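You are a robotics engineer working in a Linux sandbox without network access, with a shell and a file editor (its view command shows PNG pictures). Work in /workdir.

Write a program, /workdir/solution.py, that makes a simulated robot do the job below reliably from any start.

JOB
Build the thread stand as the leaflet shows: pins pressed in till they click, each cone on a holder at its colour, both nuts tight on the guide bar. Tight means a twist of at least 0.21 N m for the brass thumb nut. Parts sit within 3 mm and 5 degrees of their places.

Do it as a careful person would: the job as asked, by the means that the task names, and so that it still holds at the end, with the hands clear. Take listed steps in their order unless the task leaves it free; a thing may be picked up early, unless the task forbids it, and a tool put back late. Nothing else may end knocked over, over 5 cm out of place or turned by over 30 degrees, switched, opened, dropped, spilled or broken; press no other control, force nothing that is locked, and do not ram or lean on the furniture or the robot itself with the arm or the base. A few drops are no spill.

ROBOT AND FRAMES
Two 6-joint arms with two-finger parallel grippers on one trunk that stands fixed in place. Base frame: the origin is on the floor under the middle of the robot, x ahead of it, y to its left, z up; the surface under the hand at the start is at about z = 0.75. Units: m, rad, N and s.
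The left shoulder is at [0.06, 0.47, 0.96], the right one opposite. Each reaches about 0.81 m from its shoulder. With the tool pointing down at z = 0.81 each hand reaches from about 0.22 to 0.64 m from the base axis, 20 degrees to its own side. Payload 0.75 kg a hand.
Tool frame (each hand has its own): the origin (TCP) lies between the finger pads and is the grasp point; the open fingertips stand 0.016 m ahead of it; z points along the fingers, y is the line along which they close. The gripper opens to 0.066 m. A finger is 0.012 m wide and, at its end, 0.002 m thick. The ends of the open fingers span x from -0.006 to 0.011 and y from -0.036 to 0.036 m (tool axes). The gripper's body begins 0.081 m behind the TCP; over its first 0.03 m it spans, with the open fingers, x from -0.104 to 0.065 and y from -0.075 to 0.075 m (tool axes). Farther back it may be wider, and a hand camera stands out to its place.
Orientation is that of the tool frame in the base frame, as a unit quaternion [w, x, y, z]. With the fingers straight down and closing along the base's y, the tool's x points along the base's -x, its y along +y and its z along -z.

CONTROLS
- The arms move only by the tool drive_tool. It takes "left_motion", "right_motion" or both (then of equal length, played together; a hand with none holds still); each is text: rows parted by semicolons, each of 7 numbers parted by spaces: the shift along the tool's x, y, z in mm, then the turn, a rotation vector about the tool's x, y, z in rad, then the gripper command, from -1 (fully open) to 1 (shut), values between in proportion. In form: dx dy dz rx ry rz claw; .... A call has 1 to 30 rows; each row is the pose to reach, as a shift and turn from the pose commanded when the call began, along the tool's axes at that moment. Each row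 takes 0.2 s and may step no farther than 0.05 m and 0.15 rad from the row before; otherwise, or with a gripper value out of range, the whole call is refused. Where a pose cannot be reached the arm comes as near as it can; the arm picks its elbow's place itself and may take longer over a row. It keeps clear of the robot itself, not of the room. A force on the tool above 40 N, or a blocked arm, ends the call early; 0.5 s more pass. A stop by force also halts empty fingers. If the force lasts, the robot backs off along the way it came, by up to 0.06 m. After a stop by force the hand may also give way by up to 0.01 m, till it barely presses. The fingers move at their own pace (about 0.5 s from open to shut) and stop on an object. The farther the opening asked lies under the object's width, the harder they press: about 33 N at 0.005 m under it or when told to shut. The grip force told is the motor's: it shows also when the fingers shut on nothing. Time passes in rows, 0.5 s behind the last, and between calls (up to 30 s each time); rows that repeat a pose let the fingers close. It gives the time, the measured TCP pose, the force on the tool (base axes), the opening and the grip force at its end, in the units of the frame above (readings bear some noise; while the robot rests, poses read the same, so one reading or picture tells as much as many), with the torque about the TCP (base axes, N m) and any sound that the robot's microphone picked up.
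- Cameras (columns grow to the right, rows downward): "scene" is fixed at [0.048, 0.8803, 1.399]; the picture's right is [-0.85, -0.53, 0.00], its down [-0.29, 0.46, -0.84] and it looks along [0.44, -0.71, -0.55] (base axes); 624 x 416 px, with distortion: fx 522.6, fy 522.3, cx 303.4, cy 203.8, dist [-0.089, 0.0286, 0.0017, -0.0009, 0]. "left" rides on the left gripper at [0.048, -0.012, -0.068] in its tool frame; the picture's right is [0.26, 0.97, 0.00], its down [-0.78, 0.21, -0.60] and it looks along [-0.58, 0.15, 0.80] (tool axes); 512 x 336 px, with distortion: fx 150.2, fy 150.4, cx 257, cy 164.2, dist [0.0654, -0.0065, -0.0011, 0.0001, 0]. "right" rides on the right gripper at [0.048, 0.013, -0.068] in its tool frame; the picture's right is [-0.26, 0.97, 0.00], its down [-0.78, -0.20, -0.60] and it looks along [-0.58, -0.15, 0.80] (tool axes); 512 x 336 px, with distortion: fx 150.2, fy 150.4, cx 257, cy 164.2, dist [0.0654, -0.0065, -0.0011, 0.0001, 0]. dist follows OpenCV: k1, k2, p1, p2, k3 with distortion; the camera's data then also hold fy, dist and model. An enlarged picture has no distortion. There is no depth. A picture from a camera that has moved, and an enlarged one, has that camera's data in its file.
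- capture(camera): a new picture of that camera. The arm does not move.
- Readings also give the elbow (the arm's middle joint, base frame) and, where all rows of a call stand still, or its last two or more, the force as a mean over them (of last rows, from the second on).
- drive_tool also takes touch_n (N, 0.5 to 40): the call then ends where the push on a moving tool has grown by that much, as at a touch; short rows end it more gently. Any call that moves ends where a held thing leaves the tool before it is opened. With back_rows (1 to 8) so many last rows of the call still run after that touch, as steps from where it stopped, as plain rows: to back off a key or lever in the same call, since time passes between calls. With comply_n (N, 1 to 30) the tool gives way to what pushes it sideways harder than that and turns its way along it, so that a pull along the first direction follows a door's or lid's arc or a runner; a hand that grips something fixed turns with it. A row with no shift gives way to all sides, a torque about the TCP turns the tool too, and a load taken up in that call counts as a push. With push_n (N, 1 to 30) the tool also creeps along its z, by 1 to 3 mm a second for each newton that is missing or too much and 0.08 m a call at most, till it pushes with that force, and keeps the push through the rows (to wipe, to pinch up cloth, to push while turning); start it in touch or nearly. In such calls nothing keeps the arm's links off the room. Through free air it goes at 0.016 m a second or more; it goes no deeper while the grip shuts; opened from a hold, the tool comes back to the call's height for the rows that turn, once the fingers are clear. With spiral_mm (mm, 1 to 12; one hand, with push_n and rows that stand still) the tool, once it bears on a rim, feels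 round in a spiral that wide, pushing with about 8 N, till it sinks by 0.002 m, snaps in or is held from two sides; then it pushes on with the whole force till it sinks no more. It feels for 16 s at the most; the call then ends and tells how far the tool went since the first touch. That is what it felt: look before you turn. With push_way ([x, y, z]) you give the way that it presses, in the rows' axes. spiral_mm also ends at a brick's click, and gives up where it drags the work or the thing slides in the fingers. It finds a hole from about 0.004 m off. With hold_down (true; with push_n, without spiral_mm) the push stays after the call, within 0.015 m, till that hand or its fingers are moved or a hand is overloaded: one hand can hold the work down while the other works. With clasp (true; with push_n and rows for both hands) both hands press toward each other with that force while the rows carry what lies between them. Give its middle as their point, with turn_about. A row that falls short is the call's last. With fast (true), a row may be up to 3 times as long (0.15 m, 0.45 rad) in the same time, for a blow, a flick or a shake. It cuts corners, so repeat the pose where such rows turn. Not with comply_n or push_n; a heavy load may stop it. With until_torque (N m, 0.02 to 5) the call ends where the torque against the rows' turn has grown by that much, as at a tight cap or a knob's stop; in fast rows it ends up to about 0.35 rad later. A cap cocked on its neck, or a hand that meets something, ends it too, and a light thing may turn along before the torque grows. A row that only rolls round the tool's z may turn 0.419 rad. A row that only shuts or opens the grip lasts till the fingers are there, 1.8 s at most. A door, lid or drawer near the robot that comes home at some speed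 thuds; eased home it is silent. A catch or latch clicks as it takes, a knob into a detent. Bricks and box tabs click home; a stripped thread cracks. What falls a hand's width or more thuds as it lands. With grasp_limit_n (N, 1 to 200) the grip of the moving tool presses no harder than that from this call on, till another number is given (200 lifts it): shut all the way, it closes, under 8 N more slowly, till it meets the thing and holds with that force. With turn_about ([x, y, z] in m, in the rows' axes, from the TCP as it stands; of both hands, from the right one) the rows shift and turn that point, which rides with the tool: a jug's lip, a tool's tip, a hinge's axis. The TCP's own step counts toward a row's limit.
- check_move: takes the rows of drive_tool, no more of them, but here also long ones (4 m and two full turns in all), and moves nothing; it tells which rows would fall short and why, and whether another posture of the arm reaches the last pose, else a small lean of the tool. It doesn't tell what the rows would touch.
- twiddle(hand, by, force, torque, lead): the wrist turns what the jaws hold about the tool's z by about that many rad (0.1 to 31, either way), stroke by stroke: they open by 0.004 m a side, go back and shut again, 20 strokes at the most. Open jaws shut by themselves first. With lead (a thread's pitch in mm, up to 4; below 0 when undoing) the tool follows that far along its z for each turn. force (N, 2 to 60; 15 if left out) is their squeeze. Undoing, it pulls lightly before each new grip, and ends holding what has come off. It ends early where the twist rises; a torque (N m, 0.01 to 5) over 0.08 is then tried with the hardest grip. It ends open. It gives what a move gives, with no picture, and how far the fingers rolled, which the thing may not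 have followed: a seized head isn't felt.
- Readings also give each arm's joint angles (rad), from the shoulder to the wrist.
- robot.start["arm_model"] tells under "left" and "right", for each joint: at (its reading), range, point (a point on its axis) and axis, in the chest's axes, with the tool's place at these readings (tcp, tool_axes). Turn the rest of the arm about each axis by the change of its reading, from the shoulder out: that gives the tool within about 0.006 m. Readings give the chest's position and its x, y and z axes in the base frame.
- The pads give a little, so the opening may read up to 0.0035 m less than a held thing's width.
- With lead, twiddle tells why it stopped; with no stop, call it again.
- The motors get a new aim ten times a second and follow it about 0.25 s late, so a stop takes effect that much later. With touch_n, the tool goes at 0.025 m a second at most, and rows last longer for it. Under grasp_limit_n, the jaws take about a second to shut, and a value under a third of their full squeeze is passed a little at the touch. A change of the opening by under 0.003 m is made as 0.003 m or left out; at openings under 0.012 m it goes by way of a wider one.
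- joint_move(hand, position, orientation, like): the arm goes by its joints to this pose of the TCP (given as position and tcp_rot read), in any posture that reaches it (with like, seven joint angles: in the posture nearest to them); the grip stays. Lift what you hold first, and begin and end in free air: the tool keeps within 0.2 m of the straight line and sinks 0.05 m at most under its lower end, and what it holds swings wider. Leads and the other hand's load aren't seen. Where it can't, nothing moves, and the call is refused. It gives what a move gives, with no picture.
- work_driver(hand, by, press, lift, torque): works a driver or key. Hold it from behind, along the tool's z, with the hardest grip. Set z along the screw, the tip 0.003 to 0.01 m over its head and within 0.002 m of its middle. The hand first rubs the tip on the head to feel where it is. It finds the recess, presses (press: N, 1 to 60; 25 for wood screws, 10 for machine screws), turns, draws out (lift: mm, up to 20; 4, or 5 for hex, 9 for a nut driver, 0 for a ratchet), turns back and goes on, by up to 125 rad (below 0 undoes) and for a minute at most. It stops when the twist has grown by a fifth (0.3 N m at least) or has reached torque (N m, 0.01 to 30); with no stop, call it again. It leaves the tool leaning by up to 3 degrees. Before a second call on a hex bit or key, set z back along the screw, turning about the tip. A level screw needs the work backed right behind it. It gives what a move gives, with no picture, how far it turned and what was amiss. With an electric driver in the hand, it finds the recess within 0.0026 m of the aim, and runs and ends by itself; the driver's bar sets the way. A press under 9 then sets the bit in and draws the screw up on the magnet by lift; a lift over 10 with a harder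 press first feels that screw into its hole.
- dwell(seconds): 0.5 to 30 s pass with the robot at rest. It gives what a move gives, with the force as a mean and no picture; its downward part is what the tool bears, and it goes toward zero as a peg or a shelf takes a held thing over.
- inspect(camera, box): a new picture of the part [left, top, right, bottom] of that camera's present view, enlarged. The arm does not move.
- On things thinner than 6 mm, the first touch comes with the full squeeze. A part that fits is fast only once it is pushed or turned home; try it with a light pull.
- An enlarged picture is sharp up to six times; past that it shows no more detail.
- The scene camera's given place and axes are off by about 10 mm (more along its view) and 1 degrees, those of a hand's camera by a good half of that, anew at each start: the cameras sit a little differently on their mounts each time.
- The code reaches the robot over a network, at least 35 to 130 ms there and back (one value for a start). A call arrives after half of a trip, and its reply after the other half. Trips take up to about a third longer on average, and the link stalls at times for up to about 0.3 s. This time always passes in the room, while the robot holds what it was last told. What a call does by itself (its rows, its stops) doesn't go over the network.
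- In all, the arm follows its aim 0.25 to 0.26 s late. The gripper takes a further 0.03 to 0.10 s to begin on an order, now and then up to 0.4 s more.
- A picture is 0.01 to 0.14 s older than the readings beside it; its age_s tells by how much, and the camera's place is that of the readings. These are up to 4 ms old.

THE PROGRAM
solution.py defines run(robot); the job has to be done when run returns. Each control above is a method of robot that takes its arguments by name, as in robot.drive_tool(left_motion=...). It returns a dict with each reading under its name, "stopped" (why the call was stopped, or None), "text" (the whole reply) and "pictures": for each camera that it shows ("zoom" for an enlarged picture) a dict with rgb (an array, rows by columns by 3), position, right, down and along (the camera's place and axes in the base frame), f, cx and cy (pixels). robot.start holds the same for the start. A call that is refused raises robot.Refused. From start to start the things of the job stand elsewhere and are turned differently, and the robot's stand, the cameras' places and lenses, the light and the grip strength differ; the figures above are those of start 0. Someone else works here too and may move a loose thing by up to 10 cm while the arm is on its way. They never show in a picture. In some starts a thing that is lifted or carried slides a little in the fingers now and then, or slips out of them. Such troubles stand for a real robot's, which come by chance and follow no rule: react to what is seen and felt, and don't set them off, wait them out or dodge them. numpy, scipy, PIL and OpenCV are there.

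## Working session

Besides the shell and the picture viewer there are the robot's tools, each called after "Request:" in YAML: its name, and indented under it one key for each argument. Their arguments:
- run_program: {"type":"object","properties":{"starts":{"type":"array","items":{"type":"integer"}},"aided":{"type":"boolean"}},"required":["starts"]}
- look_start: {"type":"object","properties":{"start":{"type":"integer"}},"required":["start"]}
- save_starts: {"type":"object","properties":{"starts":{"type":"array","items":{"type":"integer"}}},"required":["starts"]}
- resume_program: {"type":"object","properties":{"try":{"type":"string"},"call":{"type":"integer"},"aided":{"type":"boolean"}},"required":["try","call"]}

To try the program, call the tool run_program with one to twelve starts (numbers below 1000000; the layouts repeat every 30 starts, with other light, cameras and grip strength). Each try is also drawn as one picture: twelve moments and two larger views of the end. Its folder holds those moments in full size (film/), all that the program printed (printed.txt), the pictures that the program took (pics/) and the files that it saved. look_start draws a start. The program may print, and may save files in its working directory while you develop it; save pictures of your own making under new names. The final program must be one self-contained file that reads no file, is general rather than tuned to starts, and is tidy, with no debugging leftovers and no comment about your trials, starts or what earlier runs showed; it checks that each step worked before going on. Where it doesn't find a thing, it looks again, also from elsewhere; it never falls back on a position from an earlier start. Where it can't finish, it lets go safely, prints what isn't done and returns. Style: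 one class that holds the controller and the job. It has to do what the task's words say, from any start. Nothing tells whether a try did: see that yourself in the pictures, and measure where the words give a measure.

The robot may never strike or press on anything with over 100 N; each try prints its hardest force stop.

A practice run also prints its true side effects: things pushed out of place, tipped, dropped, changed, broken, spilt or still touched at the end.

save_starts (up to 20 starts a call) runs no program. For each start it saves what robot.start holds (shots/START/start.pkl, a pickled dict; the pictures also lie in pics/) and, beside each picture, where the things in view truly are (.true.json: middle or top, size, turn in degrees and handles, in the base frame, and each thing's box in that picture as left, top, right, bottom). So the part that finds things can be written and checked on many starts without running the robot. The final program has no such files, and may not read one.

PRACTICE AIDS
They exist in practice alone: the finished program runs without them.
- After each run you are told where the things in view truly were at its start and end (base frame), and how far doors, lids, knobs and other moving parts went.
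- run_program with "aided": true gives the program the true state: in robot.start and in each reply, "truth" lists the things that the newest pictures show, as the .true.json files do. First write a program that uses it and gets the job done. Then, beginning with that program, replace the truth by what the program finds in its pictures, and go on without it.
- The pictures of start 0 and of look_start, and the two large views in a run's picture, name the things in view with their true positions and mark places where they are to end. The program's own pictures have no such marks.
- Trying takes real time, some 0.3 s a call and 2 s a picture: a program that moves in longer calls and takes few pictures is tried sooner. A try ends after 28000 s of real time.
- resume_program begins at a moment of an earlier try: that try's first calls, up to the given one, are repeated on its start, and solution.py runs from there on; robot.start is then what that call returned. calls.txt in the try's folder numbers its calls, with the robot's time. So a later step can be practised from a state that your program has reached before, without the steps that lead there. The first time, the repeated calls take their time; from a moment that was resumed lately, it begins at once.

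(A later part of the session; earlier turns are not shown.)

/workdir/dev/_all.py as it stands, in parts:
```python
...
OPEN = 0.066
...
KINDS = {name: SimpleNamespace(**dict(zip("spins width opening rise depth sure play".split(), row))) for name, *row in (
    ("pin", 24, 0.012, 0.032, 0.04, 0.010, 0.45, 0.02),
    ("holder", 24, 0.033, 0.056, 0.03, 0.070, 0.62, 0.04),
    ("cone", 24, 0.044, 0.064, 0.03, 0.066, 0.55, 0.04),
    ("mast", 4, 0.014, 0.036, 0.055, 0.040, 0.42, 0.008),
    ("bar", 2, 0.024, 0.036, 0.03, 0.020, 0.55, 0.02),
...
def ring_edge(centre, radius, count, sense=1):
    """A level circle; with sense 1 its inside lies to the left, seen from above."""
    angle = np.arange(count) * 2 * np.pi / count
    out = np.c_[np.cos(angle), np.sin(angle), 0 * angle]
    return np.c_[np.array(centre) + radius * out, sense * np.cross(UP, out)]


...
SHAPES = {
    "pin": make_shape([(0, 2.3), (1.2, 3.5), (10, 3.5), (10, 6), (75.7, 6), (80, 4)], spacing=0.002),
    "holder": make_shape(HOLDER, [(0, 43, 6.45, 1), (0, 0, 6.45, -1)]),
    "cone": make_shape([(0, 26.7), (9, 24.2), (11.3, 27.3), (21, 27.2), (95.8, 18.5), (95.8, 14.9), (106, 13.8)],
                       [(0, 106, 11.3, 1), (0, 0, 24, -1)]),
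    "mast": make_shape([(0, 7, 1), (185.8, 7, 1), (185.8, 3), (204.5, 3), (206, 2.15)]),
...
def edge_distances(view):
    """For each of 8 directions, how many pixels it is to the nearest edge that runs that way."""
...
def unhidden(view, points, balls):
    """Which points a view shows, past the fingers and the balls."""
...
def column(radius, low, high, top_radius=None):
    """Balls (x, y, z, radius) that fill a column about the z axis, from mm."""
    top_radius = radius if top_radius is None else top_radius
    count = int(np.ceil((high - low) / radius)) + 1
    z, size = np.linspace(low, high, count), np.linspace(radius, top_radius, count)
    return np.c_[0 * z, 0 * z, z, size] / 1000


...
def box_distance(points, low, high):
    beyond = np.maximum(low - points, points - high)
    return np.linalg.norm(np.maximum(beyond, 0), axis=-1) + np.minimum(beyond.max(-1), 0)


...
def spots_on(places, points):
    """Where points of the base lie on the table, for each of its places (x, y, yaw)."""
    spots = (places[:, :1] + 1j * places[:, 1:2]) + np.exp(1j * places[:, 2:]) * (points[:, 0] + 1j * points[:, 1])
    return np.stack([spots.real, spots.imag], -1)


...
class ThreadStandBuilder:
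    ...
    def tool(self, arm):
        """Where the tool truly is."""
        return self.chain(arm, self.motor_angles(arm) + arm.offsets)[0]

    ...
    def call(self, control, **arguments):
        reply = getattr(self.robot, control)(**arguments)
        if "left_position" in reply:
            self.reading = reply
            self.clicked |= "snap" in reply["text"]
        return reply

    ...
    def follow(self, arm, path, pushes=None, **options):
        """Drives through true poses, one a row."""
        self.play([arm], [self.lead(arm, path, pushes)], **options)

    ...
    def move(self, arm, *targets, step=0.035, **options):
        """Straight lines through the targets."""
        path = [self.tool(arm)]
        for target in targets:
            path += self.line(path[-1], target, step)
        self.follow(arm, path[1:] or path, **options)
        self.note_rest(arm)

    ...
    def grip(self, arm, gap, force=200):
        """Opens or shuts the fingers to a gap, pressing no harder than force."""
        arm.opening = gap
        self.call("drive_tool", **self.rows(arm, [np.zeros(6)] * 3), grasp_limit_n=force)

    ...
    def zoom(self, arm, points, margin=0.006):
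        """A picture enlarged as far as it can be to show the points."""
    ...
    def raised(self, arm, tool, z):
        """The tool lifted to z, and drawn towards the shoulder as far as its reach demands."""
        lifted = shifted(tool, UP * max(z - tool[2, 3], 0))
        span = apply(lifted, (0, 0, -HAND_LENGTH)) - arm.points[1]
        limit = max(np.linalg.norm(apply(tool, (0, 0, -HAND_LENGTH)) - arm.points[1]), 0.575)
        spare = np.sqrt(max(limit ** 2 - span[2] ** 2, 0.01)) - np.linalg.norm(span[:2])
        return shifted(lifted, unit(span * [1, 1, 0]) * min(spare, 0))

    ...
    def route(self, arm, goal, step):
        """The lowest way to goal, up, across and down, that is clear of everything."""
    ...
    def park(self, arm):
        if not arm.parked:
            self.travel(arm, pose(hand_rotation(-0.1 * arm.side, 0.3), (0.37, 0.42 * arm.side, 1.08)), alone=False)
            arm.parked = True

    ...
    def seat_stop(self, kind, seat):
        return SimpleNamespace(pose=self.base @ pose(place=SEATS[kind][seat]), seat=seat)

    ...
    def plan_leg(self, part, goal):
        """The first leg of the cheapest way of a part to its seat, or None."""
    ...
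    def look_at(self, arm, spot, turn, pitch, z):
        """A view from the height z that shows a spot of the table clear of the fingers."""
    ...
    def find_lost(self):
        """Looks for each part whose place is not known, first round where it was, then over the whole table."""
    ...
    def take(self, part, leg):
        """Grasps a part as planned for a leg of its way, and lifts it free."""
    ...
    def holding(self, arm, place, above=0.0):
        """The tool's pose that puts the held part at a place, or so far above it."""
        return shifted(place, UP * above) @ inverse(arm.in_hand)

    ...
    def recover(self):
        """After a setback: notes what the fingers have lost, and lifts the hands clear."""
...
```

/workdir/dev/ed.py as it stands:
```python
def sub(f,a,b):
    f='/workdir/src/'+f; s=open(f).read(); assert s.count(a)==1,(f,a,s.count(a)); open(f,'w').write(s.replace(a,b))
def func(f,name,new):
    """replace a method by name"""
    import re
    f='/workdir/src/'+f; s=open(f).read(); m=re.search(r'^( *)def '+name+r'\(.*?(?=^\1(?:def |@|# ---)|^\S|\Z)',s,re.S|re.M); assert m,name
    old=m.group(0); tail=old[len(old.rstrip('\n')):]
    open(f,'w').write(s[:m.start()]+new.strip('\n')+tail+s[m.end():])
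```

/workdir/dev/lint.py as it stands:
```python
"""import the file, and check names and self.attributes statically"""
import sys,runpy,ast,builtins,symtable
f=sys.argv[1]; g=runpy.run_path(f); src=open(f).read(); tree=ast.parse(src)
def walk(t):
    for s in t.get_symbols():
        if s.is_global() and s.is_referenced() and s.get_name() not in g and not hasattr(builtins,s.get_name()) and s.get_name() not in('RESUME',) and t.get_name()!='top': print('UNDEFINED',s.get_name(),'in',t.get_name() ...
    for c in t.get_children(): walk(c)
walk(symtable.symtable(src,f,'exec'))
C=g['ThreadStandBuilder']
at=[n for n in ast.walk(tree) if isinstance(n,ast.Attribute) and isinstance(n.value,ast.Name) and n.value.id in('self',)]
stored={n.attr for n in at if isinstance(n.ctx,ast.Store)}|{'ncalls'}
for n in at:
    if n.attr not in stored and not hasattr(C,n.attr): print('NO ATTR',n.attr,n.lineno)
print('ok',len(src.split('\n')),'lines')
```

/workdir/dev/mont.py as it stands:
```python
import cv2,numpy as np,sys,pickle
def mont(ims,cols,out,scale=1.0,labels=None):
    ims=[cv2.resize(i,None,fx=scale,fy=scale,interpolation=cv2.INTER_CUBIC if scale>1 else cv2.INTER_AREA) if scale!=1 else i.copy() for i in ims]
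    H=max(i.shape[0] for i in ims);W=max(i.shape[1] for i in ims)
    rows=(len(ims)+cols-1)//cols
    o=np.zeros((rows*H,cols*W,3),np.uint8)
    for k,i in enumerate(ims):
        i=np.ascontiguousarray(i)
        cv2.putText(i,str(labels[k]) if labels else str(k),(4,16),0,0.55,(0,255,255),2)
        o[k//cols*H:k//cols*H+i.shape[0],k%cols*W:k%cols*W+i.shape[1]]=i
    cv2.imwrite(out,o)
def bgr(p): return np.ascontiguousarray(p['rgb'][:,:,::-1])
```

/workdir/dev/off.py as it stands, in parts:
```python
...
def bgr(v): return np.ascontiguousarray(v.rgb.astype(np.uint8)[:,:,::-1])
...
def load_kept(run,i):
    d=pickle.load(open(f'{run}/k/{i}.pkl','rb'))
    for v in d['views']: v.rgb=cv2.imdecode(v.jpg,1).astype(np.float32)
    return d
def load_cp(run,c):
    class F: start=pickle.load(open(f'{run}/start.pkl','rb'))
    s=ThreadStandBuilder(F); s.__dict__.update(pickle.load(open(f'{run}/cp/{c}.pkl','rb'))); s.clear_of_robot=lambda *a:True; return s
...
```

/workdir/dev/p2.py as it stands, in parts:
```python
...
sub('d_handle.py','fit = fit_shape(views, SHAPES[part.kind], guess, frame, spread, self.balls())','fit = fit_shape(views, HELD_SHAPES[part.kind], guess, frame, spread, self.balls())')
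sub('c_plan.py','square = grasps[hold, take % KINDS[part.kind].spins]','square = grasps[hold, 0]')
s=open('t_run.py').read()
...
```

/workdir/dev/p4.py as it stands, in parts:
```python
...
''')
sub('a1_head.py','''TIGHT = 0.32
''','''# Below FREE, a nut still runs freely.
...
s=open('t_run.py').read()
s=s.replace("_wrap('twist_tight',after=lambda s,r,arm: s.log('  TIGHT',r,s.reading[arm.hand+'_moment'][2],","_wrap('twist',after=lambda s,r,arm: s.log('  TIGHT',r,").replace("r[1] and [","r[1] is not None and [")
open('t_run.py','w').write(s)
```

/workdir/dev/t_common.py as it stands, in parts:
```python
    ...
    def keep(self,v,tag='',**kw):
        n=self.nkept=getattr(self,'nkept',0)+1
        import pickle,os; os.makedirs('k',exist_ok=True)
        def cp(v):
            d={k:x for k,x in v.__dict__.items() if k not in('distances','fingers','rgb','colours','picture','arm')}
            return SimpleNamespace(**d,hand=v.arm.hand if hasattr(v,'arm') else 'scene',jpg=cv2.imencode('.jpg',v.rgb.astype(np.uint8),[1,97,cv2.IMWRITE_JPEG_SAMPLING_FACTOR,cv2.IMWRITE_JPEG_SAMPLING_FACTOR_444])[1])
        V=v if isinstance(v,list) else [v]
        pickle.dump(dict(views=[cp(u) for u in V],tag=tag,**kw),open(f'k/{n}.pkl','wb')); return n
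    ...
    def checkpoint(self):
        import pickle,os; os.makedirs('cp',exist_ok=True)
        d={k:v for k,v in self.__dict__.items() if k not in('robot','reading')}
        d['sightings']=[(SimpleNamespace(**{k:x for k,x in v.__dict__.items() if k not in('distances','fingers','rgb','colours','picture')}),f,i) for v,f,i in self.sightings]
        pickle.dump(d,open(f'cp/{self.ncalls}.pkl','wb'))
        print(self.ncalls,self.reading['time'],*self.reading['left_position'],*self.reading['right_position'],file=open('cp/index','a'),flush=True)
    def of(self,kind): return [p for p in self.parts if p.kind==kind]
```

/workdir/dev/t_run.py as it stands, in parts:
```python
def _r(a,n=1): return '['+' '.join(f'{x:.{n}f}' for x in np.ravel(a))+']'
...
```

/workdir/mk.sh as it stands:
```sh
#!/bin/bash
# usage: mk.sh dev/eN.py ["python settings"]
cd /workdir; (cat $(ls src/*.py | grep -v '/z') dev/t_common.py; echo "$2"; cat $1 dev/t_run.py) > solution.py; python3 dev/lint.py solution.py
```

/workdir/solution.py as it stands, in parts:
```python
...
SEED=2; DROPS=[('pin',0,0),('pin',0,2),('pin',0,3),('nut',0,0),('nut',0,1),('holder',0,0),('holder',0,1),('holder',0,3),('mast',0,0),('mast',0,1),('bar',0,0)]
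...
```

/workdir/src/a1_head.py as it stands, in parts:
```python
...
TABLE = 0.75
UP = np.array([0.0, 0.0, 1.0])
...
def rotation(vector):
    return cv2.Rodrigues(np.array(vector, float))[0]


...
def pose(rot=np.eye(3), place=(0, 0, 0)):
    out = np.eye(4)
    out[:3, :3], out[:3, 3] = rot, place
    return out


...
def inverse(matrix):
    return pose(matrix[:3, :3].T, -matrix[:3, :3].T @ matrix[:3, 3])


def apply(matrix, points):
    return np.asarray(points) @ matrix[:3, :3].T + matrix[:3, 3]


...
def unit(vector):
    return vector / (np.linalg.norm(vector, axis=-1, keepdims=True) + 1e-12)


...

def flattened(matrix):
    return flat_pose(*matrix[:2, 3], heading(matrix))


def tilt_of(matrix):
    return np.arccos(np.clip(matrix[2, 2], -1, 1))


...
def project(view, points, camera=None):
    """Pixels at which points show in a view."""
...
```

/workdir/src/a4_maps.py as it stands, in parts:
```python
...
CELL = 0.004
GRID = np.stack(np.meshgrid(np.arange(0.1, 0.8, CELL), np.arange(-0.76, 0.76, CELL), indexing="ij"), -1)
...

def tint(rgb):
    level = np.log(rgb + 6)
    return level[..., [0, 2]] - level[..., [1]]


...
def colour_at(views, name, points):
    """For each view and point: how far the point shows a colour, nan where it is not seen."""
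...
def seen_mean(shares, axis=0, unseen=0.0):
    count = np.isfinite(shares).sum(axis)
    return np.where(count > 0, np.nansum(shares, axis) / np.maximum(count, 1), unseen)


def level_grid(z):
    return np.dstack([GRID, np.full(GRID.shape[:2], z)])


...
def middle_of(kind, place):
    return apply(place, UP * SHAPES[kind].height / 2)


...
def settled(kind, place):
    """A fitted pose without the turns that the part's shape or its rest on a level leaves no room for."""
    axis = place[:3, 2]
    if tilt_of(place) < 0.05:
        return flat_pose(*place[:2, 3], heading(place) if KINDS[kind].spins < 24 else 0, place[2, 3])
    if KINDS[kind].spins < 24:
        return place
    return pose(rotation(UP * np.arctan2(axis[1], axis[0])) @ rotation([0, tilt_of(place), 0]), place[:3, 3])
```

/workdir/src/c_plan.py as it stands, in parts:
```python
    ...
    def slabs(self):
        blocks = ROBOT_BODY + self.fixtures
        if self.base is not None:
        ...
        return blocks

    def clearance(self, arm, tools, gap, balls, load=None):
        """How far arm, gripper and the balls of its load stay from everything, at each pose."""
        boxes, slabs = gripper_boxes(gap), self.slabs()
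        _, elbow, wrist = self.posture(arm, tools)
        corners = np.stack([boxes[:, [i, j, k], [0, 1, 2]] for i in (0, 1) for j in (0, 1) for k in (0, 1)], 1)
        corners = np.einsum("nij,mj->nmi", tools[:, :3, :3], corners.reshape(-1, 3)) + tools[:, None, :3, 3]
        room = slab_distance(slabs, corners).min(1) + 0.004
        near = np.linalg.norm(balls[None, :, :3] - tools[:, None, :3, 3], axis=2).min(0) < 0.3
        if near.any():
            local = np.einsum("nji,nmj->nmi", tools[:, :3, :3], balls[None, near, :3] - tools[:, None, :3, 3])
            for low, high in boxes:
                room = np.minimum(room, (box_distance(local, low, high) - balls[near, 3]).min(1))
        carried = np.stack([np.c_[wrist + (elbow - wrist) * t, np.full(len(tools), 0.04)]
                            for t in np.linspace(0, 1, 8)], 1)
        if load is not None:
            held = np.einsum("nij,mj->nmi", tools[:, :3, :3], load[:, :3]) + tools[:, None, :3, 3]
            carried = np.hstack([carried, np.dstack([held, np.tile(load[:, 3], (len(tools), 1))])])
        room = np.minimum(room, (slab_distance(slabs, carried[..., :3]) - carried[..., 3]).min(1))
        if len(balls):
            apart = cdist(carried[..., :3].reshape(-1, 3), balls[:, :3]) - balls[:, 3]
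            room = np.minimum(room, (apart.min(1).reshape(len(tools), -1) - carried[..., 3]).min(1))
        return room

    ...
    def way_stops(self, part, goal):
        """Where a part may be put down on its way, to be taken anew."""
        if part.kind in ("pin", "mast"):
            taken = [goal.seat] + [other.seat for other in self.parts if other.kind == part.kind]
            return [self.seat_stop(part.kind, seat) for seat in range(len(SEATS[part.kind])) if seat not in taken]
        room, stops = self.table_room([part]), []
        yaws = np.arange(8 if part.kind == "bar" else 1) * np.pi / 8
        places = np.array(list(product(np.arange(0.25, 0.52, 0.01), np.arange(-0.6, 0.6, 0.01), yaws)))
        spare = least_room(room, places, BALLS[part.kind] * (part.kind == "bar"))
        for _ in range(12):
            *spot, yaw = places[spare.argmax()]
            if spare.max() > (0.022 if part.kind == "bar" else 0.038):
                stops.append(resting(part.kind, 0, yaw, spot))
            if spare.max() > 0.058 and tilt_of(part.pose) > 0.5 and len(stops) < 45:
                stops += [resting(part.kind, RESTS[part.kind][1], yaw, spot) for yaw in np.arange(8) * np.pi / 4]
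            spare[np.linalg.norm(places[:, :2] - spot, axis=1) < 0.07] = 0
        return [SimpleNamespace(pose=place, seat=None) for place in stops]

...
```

View /workdir/v/a.png

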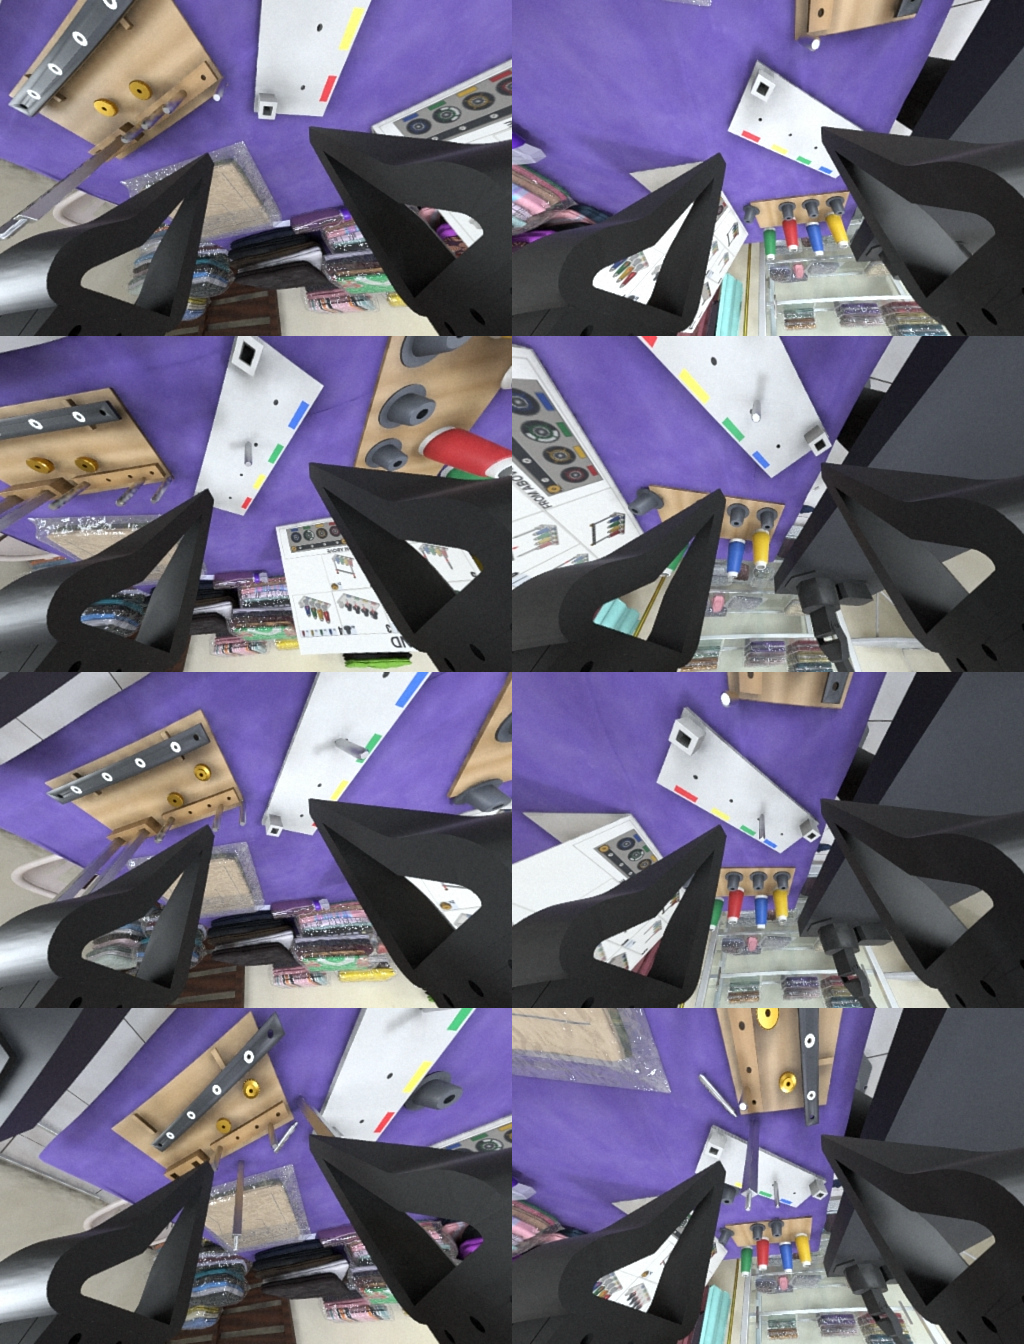

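```bash
cd /workdir && cp -r src old/src_1130 && cat dev/ed.py && cat > /tmp/a.py <<'E'
import sys; sys.path.insert(0,'/workdir/dev')
from off import *
run='runs/057_start145'
for n in (22,26,30,36,41,47,53,59,62,65,69):
    d=load_kept(run,n); seen={}
    for t in d['truth']:
        for x in t or []:
            if any(k in x['name'] for k in ('pin','nut','mast','bar')): seen[tuple(x['centre'])]=(x['name'].split()[-1],x['tilt'])
    print(n,d['kind'],np.round(d['spot'],3),[(k,v) for k,v in seen.items() if v[0]==d['kind'] or n==69])
E
python3 /tmp/a.py; cat runs/057_start145/cp/index | cut -d' ' -f1 | tr '\n' ' '
```

```text
def sub(f,a,b):
    f='/workdir/src/'+f; s=open(f).read(); assert s.count(a)==1,(f,a,s.count(a)); open(f,'w').write(s.replace(a,b))
def func(f,name,new):
    """replace a method by name"""
    import re
    f='/workdir/src/'+f; s=open(f).read(); m=re.search(r'^( *)def '+name+r'\(.*?(?=^\1(?:def |@|# ---)|^\S|\Z)',s,re.S|re.M); assert m,name
    old=m.group(0); tail=old[len(old.rstrip('\n')):]
    open(f,'w').write(s[:m.start()]+new.strip('\n')+tail+s[m.end():])
22 pin [ 0.439 -0.166  0.94 ] [((0.4, -0.213, 0.798), ('pin', 0)), ((0.377, -0.279, 0.8), ('pin', 0)), ((0.375, -0.324, 0.8), ('pin', 0)), ((0.373, -0.369, 0.8), ('pin', 0))]
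26 pin [ 0.389 -0.157  0.94 ] [((0.4, -0.213, 0.798), ('pin', 0)), ((0.384, -0.256, 0.81), ('pin', 0)), ((0.374, -0.324, 0.8), ('pin', 0)), ((0.373, -0.369, 0.8), ('pin', 0))]
30 pin [ 0.332 -0.002  0.94 ] [((0.4, -0.213, 0.798), ('pin', 0)), ((0.384, -0.256, 0.81), ('pin', 0)), ((0.361, -0.031, 0.806), ('pin', 0)), ((0.373, -0.369, 0.8), ('pin', 0))]
36 nut [ 0.339 -0.33   0.903] []
41 nut [ 0.333 -0.15   0.974] []
47 holder [ 0.494 -0.066  0.906] []
53 holder [0.404 0.136 0.91 ] []
59 holder [0.439 0.199 0.912] []
62 mast [ 0.458 -0.319  1.011] [((0.44, -0.364, 0.853), ('mast', 0)), ((0.369, -0.494, 0.861), ('mast', 0))]
65 mast [ 0.322 -0.086  1.012] [((0.44, -0.364, 0.853), ('mast', 0)), ((0.386, -0.189, 0.853), ('mast', 0))]
69 bar [ 0.331 -0.245  0.952] [((0.44, -0.364, 0.853), ('mast', 0)), ((0.386, -0.189, 0.853), ('mast', 0)), ((0.292, -0.332, 0.769), ('bar', 3)), ((0.436, -0.245, 0.756), ('pin', 90)), ((0.384, -0.256, 0.81), ('pin', 0)), ((0.361, -0.031, 0.806), ('pin', 0)), ((0.373, -0.369, 0.8), ('pin', 0))]
90 112 136 166 203 227 250 273 294 315 338 340 
```

```bash
cd /workdir && cat >> src/a4_maps.py <<'E'


def on_edges(view, pixels, along):
    """How surely an edge runs through each pixel in the direction along."""
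    maps, (column, row) = edge_distances(view), np.moveaxis((pixels + 0.5).astype(int), -1, 0)
    way = np.round(np.arctan2(along[..., 0], -along[..., 1]) * 8 / np.pi).astype(int) % 8
    return np.clip(1.3 - maps[way, row.clip(0, maps.shape[1] - 1), column.clip(0, maps.shape[2] - 1)] / 2.5, 0, 1)


def rod_scores(views, kind, middles, axes):
    """How clearly the views show two straight edges that end together, for each middle and axis of a rod."""
    shape, shares = SHAPES[kind], np.r_[np.linspace(-0.35, 0.35, 6), -0.7, -0.58, 0.58, 0.7]
    spine = middles[:, None] + axes[:, None] * shape.height * shares[:, None]
    total, weights = 0, 0.5
    for view in views:
        sight = unit(middles - view.pose[:3, 3])
        side = np.cross(axes, sight)
        left, right = (project(view, spine + way * ROD_RADIUS[kind] * unit(side)[:, None]) for way in (1, -1))
        along = left[:, [3]] - left[:, [2]]
        found = [on_edges(view, pixels, along) for pixels in (left, right)]
        seen = unhidden(view, spine[:, :6].reshape(-1, 3), ()).reshape(-1, 6)
        weight = seen.mean(1) ** 2 * np.linalg.norm(side, axis=1)
        within = sum((edge[:, :6] * seen).sum(1) for edge in found) / (2 * seen.sum(1) + 1e-9)
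        total = total + weight * (within - 0.6 * np.maximum(*found)[:, 6:].mean(1))
        weights = weights + weight
    return total / weights


def search_rod(views, kind, zone, levels):
    """Scores and poses at which a pin or mast may stand or lie within a zone of the GRID, the best first.

    These mirror what is round them, so their colour tells nothing.
    """
    length, spots, rows = SHAPES[kind].height, GRID[zone], np.arange(zone.sum())
    middles, axes = [np.c_[spots, levels[zone] + length / 2]], [np.tile(UP, (len(spots), 1))]
    reach = np.linspace(0.05, 0.45, 5) * length
    for yaw in np.arange(0, np.pi, 0.009 / length):
        way = np.array([np.cos(yaw), np.sin(yaw)])
        behind, ahead = (map_at(levels, spots[:, None] + sense * reach[:, None] * way, 0) for sense in (-1, 1))
        slopes = (ahead[:, None] - behind[..., None]) / (reach + reach[:, None])
        heights = (behind[..., None] + slopes * reach[:, None]).reshape(len(spots), -1)
        rest = heights.argmax(1)
        middles.append(np.c_[spots, heights[rows, rest] + SHAPES[kind].half_x.max()])
        axes.append(unit(np.c_[np.tile(way, (len(spots), 1)), slopes.reshape(len(spots), -1)[rows, rest]]))
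    scores = np.concatenate([rod_scores(views, kind, *batch) for batch in zip(middles, axes)])
    middles, axes = np.vstack(middles), np.vstack(axes)
    return [(scores[k], pose(along_axis(axes[k]), middles[k] - axes[k] * length / 2)) for k in np.argsort(-scores)[:1500]]
E
cd dev && python3 - <<'E'
from ed import *
func('a4_maps.py','least_room','''
def map_at(values, spots, order=1):
    """What a map of the GRID holds at some spots."""
    return ndimage.map_coordinates(values, np.moveaxis((spots - GRID[0, 0]) / CELL, -1, 0), order=order, mode="nearest")


def least_room(room, places, outline):
    """For each place (x, y, yaw) of an outline, the least that a map of the GRID holds along it."""
    return map_at(room, spots_on(places, outline)).min(1) - CELL / 2
''')
sub('a4_maps.py','''    return pose(rotation(UP * np.arctan2(axis[1], axis[0])) @ rotation([0, tilt_of(place), 0]), place[:3, 3])''','''    return pose(along_axis(place[:3, 2]), place[:3, 3])''')
sub('a4_maps.py','''    axis = place[:3, 2]
    if tilt_of''','''    if tilt_of''')
sub('a1_head.py','''def flattened(matrix):''','''def along_axis(axis):
    """The rotation that has its z along an axis and its y level."""
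    return rotation(UP * np.arctan2(axis[1], axis[0])) @ rotation([0, np.arccos(np.clip(axis[2], -1, 1)), 0])


def flattened(matrix):''')
sub('a4_maps.py','''

def tint(rgb):''','''ROD_RADIUS = {"pin": 0.006, "mast": 0.0083}


def tint(rgb):''')
sub('c_plan.py','''    def clearance(self''','''    def levels(self):
        """For each cell of the GRID, the height of the table or of what is known to cover it."""
        levels = np.full(GRID.shape[:2], TABLE)
        for block in self.slabs():
            covered = box_distance(apply(inverse(block.place), level_grid(TABLE)), block.low, block.high) < 0
            levels[covered] = np.maximum(levels[covered], block.place[2, 3] + block.high[2])
        return levels

    def clearance(self''')
E
cd .. && cat > /tmp/a.py <<'E'
import sys,time; sys.path.insert(0,'/workdir/dev')
from off import *
run='runs/057_start145'
for n,c,kind in ((22,90,'pin'),(26,112,'pin'),(30,136,'pin'),(62,294,'mast'),(65,315,'mast'),(69,338,'pin')):
    d=load_kept(run,n); s=load_cp(run,c); t=time.time()
    T={tuple(x['centre']) for t_ in d['truth'] for x in t_ or [] if kind in x['name']}; T=np.array(list(T))
    zone=s.zone&(np.linalg.norm(GRID-d['spot'][:2],axis=2)<0.14)
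    r=search_rod(d['views'],kind,zone,s.levels()); seen=[]
    print(n,kind,f'{time.time()-t:.1f}s')
    for sc,P in r:
        m=middle_of(kind,P)
        if any(np.linalg.norm(m-o)<0.025 for o in seen): continue
        seen.append(m); k=np.linalg.norm(T-m,axis=1).argmin()
        print(f'   {sc:.2f}',np.round(m*1000),f'tilt {np.degrees(tilt_of(P)):.0f}','HIT' if np.linalg.norm(T[k]-m)<0.02 else '',np.round((m-T[k])*1000) if np.linalg.norm(T[k]-m)<0.02 else '')
        if len(seen)==5: break
E
python3 /tmp/a.py
```

```text
22 pin 0.7s
   0.57 [512. -88. 772.] tilt 90  
   0.54 [ 396. -272.  764.] tilt 90  
   0.51 [ 344. -208.  760.] tilt 97  
   0.50 [ 444. -192.  768.] tilt 72  
   0.49 [ 348. -252.  764.] tilt 90  
26 pin 0.6s
   0.63 [ 348. -256.  764.] tilt 90  
   0.50 [ 436. -184.  766.] tilt 74  
   0.49 [508. -88. 772.] tilt 90  
   0.46 [ 284. -248.  764.] tilt 90  
   0.44 [ 396. -292.  767.] tilt 76  
30 pin 0.7s
   0.61 [324.  64. 772.] tilt 90  
   0.52 [340.  80. 756.] tilt 90  
   0.45 [400.   4. 772.] tilt 90  
   0.44 [356. -48. 772.] tilt 90  
   0.39 [244.  40. 756.] tilt 90  
62 mast 1.5s
   0.56 [ 388. -328.  765.] tilt 90  
   0.54 [ 496. -348.  757.] tilt 90  
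   0.54 [ 388. -300.  765.] tilt 90  
   0.47 [ 392. -272.  765.] tilt 90  
   0.46 [ 592. -296.  757.] tilt 90  
65 mast 1.5s
   0.51 [380.  20. 773.] tilt 90  
   0.49 [356.  36. 773.] tilt 90  
   0.47 [408.  24. 765.] tilt 85  
   0.46 [336.  52. 773.] tilt 90  
   0.46 [444. -36. 773.] tilt 90  
69 pin 0.7s
   0.69 [ 428. -248.  756.] tilt 90 HIT [-8. -3.  0.]
   0.52 [ 320. -208.  763.] tilt 101  
   0.52 [ 348. -272.  764.] tilt 90  
   0.49 [ 432. -184.  756.] tilt 90  
   0.47 [ 268. -212.  764.] tilt 90  
```

```bash
cd /workdir && cat > /tmp/b.py <<'E'
import sys,time; sys.path.insert(0,'/workdir/dev')
from off import *
run='runs/057_start145'; ims=[]
for n,kind,m in ((22,'pin',(0.4,-0.213,0.798)),(26,'pin',(0.384,-0.256,0.81)),(30,'pin',(0.361,-0.031,0.806)),(62,'mast',(0.44,-0.364,0.853)),(65,'mast',(0.386,-0.189,0.853)),(69,'pin',(0.436,-0.245,0.756))):
    d=load_kept(run,n)
    for v in d['views']:
        u=project(v,np.array(m)); h=45 if kind=='pin' else 90
        c=cv2.getRectSubPix(bgr(v),(2*h,2*h),tuple(map(float,u))); e=cv2.getRectSubPix((edge_distances(v).min(0)<0.5).astype(np.uint8)*255,(2*h,2*h),tuple(map(float,np.round(u)+.5)))
        ims.append(np.hstack([cv2.resize(c,(200,200),interpolation=cv2.INTER_CUBIC),cv2.resize(e,(200,200))[...,None].repeat(3,2)]))
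cv2.imwrite('v/a.png',np.vstack([np.hstack(ims[i:i+2]) for i in range(0,12,2)]))
E
python3 /tmp/b.py
```

```text
(no output)
```

View /workdir/v/a.png

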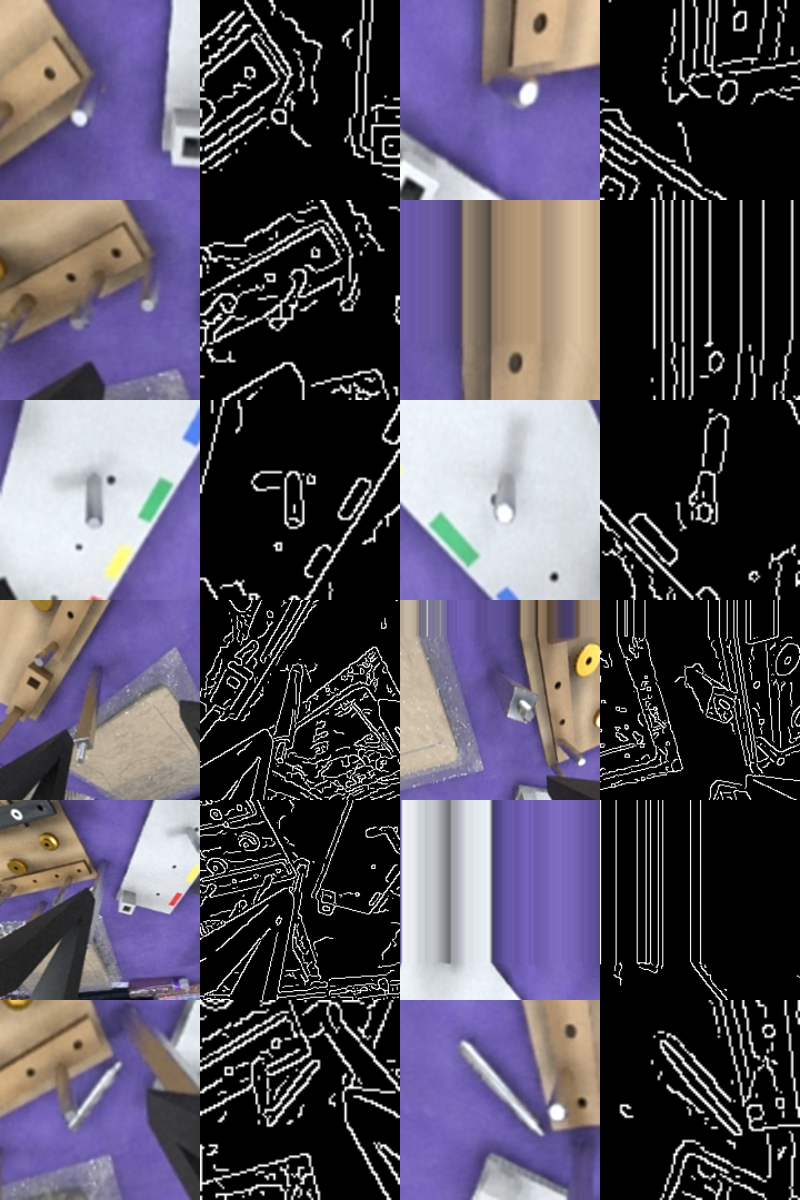

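```bash
cd /workdir && cat > dev/drop.py <<'E'
def main(s,R,Lf):
    rnd=np.random.default_rng(SEED); gone=[]
    for kind,seat,tip in DROPS:
        part=[p for p in s.of(kind) if not any(p is g for g in gone)][0]
        try:
            for _ in range(3):
                try:
                    s.find_lost(); leg=s.plan_leg(part,s.seat_stop(kind,seat)); s.take(part,leg); break
                except Setback: s.recover()
            arm=leg.arm
            lack,path=s.route(arm,s.holding(arm,leg.pose,KINDS[kind].depth+0.024),0.03)
            n=int(len(path)*rnd.uniform(0.55,0.9))
            path=[p@pose(rotation([0,-tip*min(k/(n-4),1),0])) for k,p in enumerate(path)]
            s.follow(arm,path[1:n-2]); arm.held=None; arm.opening=min(KINDS[kind].width+0.01,OPEN)
            s.follow(arm,path[n-2:n]); spot=s.tool(arm)[:3,3]; s.grip(arm,OPEN); s.call('dwell',seconds=2)
            s.move(arm,s.raised(arm,s.tool(arm),1.06))
            s.parts[:]=[p for p in s.parts if p is not part]
            views=[]; tr=[]
            for turn,pitch in ((1.2,0.3),(0.3,0.55),(-0.3,0.05),(-1.2,0.3)):
                s.look_at(arm,spot,turn,pitch,1.01); r=s.robot.capture(camera=arm.hand); tr.append(r.get('truth'))
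                views.append(s.zoom(arm,ring_edge((*spot[:2],TABLE+0.02),0.13,12)[:,:3]))
            n=s.keep(views,'drop',kind=kind,truth=tr,spot=spot); s.checkpoint()
            print(kind,n,s.ncalls,_r(spot,3))
        except Setback: s.recover()
    for arm in s.arms.values(): s.park(arm)
E
./mk.sh dev/drop.py "SEED=3; DROPS=[('pin',0,0),('pin',2,0.4),('pin',3,0),('pin',1,0.5),('nut',0,0.5),('nut',1,0.3),('mast',0,0),('mast',1,0.3)]"; for r in 120 127; do grep -m1 BASE runs/053_start$r/log.txt; done
```

```text
ok 2250 lines
149 c67 BASE [334.5 79.3 750.0] ax [0.0 0.0] yaw 91
148 c65 BASE [354.0 -67.8 750.0] ax [0.0 0.0] yaw -79
```

Request:
resume_program:
  try: "053_start120"
  call: 67
  aided: true

```text
start 120: the program ran to its end; ended at 499 s after 254 calls; force stops 0; side effects: ts mast1 was dropped, not set down; ts nut0 was dropped, not set down; ts mast0 was dropped, not set down; ts nut1 was dropped, not set down; picture: runs/058_start120/film.png
truly, at the start (base frame, m): thread stand base middle [0.552, 0.068, 0.778], turned 83.0 degrees; cone holder middle [0.352, 0.316, 0.779], turned -89.0 degrees; red thread cone middle [0.51, 0.409, 0.811], turned -89.0 degrees; cone holder middle [0.432, 0.317, 0.779], turned -89.0 degrees; yellow thread cone middle [0.35, 0.406, 0.811], turned -89.0 degrees; cone holder middle [0.512, 0.319, 0.779], turned -89.0 degrees; green thread cone middle [0.581, 0.538, 0.772], turned 10.0 degrees; cone holder middle [0.598, 0.295, 0.779], turned 15.0 degrees; blue thread cone middle [0.504, 0.512, 0.803], turned -177.0 degrees; square mast middle [0.417, -0.32, 0.861], turned -91.0 degrees; square mast middle [0.417, -0.384, 0.861], turned -91.0 degrees; thread guide bar middle [0.312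, -0.255, 0.772], turned -91.0 degrees; spool pin middle [0.419, -0.124, 0.8], turned -91.0 degrees; spool pin middle [0.419, -0.169, 0.8], turned -91.0 degrees; spool pin middle [0.419, -0.214, 0.8], turned -91.0 degrees; spool pin middle [0.418, -0.259, 0.8], turned -91.0 degrees
truly, at the end (base frame, m): thread stand base middle [0.335, 0.079, 0.778], turned 91.0 degrees; cone holder middle [0.352, 0.316, 0.779], turned -89.0 degrees; red thread cone middle [0.51, 0.409, 0.811], turned -89.0 degrees; cone holder middle [0.432, 0.317, 0.779], turned -89.0 degrees; yellow thread cone middle [0.35, 0.406, 0.811], turned -89.0 degrees; cone holder middle [0.512, 0.319, 0.779], turned -89.0 degrees; green thread cone middle [0.581, 0.538, 0.772], turned 10.0 degrees; cone holder middle [0.598, 0.295, 0.779], turned 15.0 degrees; blue thread cone middle [0.504, 0.512, 0.803], turned -177.0 degrees; square mast middle [0.388, 0.009, 0.773], turned 171.0 degrees; square mast middle [0.361, -0.337, 0.781], turned 180.0 degrees; thread guide bar middle [0.312, -0.255, 0.772], turned -90.0 degrees; spool pin middle [0.413, -0.026, 0.756], turned -179.0 degrees; spool pin middle [0.542, -0.109, 0.756], turned 133.0 degrees; spool pin middle [0.375, 0.167, 0.806], turned 51.0 degrees; spool pin middle [0.301, -0.008, 0.772], turned 89.0 degrees
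resume ('053_start120', 67)
pin 22 99 [0.380 -0.059 0.941]
pin 26 131 [0.405 0.053 0.933]
pin 30 163 [0.359 0.177 0.916]
pin 34 194 [0.365 0.021 0.926]
nut 38 225 [0.360 -0.183 0.914]
nut 42 257 [0.458 0.001 0.895]
mast 45 289 [0.337 -0.084 1.010]
mast 48 320 [0.383 -0.179 1.011]
done [0, 0, 0, 0, 0, 0] wall 319 cpu 7 sim 499.4
```

```bash
cd /workdir && cat > /tmp/b.py <<'E'
import sys,time; sys.path.insert(0,'/workdir/dev')
from off import *
run='runs/058_start120'; rows=[]
for n in (22,30,34,42,45,48):
    d=load_kept(run,n); rows.append(np.hstack([cv2.resize(bgr(v),(320,210),interpolation=cv2.INTER_AREA) for v in d['views']]))
cv2.imwrite('v/a.png',np.vstack(rows))
E
python3 /tmp/b.py
```

```text
(no output)
```

View /workdir/v/a.png

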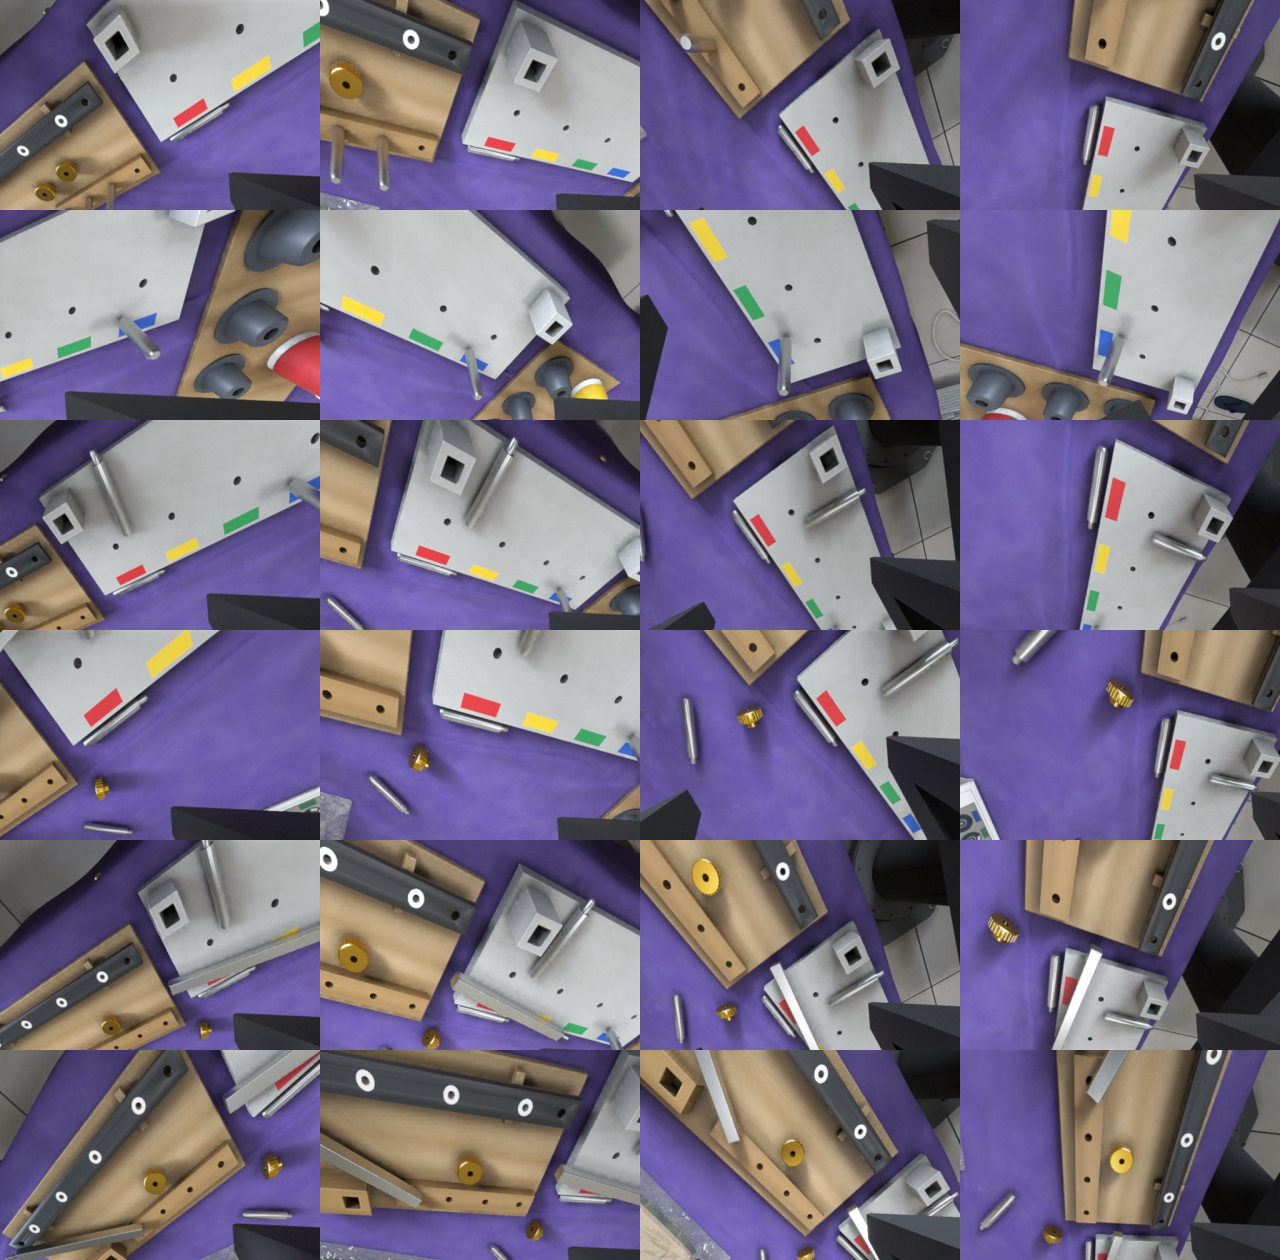

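```bash
cd /workdir/dev && python3 - <<'E'
from ed import *
func('a4_maps.py','on_edges','''
def edge_misses(view, pixels, along):
    """How many pixels it is from each pixel to an edge that runs in the direction along."""
    maps, (column, row) = edge_distances(view), np.moveaxis((pixels + 0.5).astype(int), -1, 0)
    way = np.round(np.arctan2(along[..., 0], -along[..., 1]) * 8 / np.pi).astype(int) % 8
    return maps[way, row.clip(0, maps.shape[1] - 1), column.clip(0, maps.shape[2] - 1)]
''')
func('a4_maps.py','rod_scores','''
def rod_scores(views, kind, middles, axes):
    """How clearly the views show two straight edges that end together, for each middle and axis of a rod."""
    shares = np.r_[np.linspace(-0.35, 0.35, 6), -0.7, -0.58, 0.58, 0.7]
    spine = middles[:, None] + axes[:, None] * SHAPES[kind].height * shares[:, None]
    total, weights = 0, 1.0
    for view in views:
        sight = middles - view.pose[:3, 3]
        side, pixel = np.cross(axes, unit(sight)), np.linalg.norm(sight, axis=1)[:, None] / view.f
        sides = [project(view, spine + way * ROD_RADIUS[kind] * unit(side)[:, None]) for way in (1, -1)]
        found = np.clip([1.4 - edge_misses(view, at, at[:, [3]] - at[:, [2]]) * pixel / 0.003 for at in sides], 0, 1)
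        plain = 1 - sum(colour_at([view], name, spine[:, :6])[0] for name in ("cloth", "wood"))
        weight = np.isfinite(plain).mean(1) * np.linalg.norm(side, axis=1)
        within = seen_mean(found[..., :6].mean(0) * (1 - MIRROR * (1 - axes[:, [2]]) * (1 - plain)), 1)
        total = total + weight * (within - BEYOND * found[..., 6:].mean((0, 2)))
        weights = weights + weight
    return total / weights
''')
E
cd .. && cat > /tmp/a.py <<'E'
import sys,time; sys.path.insert(0,'/workdir/dev')
import off
from off import *
run='runs/058_start120'
for off.MIRROR,off.BEYOND in ((0.7,0.6),(0.7,1.0)):
  print(off.MIRROR,off.BEYOND)
  for n,c,kind in ((22,99,'pin'),(26,131,'pin'),(30,163,'pin'),(34,194,'pin'),(42,257,'pin'),(45,289,'mast'),(48,320,'mast')):
    d=load_kept(run,n); s=load_cp(run,c); t=time.time()
    T={tuple(x['centre']) for t_ in d['truth'] for x in t_ or [] if kind in x['name']}; T=np.array(list(T))
    zone=s.zone&(np.linalg.norm(GRID-d['spot'][:2],axis=2)<0.14)
    r=search_rod(d['views'],kind,zone,s.levels()); seen=[]
    print(n,kind,f'{time.time()-t:.1f}s',end=' ')
    for sc,P in r:
        m=middle_of(kind,P)
        if any(np.linalg.norm(m-o)<0.025 for o in seen): continue
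        seen.append(m); k=np.linalg.norm(T-m,axis=1).argmin()
        print(f'{sc:.2f}/{np.degrees(tilt_of(P)):.0f}'+(f'HIT{np.round((m-T[k])*1000).astype(int)}' if np.linalg.norm(T[k]-m)<0.04 else ''),end=' ')
        if len(seen)==6: break
    print()
E
python3 /tmp/a.py
```

```text
0.7 0.6
22 pin 1.9s 0.51/103HIT[-5 -3  8] 0.49/90 0.42/90 0.42/0HIT[ 1  1 10] 0.41/90 0.39/90 
26 pin 1.9s 0.59/104HIT[-5 -1  1] 0.52/90HIT[-21 -14  16] 0.45/90HIT[-1 -2  0] 0.44/90 0.40/90 0.40/90 
30 pin 1.9s 0.59/0HIT[-3  1  0] 0.44/90 0.43/90 0.38/90HIT[  1   5 -34] 0.37/90 0.33/90 
34 pin 1.9s 0.71/90HIT[3 0 0] 0.56/74HIT[ -5 -10  10] 0.44/90HIT[-21  10  16] 0.44/90 0.42/90 0.41/90HIT[ 3 14  0] 
42 pin 2.0s 0.55/90HIT[-2  1  0] 0.51/90HIT[-1 -2  0] 0.47/90HIT[-21 -14  16] 0.41/90HIT[23  8  0] 0.38/90 0.37/90 
45 mast 4.1s 0.57/90HIT[ 4 15  0] 0.55/90HIT[  0 -13   0] 0.49/90HIT[ 24   7 -16] 0.48/90 0.45/90 0.43/83 
48 mast 4.5s 0.43/85HIT[23 21 -8] 0.43/84 0.39/90 0.37/88 0.32/90 0.31/90 
0.7 1.0
22 pin 2.1s 0.49/90HIT[-21 -15  16] 0.47/90HIT[ 3 -7  0] 0.41/90 0.39/90 0.35/0HIT[ 1  1 10] 0.34/90 
26 pin 2.1s 0.59/104HIT[-5 -1  1] 0.52/90HIT[-21 -14  16] 0.39/90 0.39/90HIT[-1 -2  0] 0.39/90 0.38/90 
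30 pin 2.0s 0.54/0HIT[-3  1  0] 0.39/90 0.38/90 0.36/90 0.32/90HIT[  1   9 -34] 0.31/90 
34 pin 2.1s 0.71/90HIT[3 0 0] 0.53/90HIT[-21 -14  16] 0.46/90HIT[ 3 -2  0] 0.39/90HIT[-25 -20   0] 0.37/90 0.37/90 
42 pin 2.1s 0.53/90HIT[-2  1  0] 0.46/74HIT[ -5 -10  10] 0.38/90HIT[23  8  0] 0.33/90HIT[ 27 -20   0] 0.31/90 0.30/90 
45 mast 4.5s 0.53/90HIT[ 4 15  0] 0.49/90HIT[ -4 -21   0] 0.46/90HIT[ 24   7 -16] 0.43/83 0.43/90 0.39/87 
48 mast 4.7s 0.39/84 0.36/90 0.35/85HIT[23 21 -8] 0.29/88 0.26/84 0.26/90 
```

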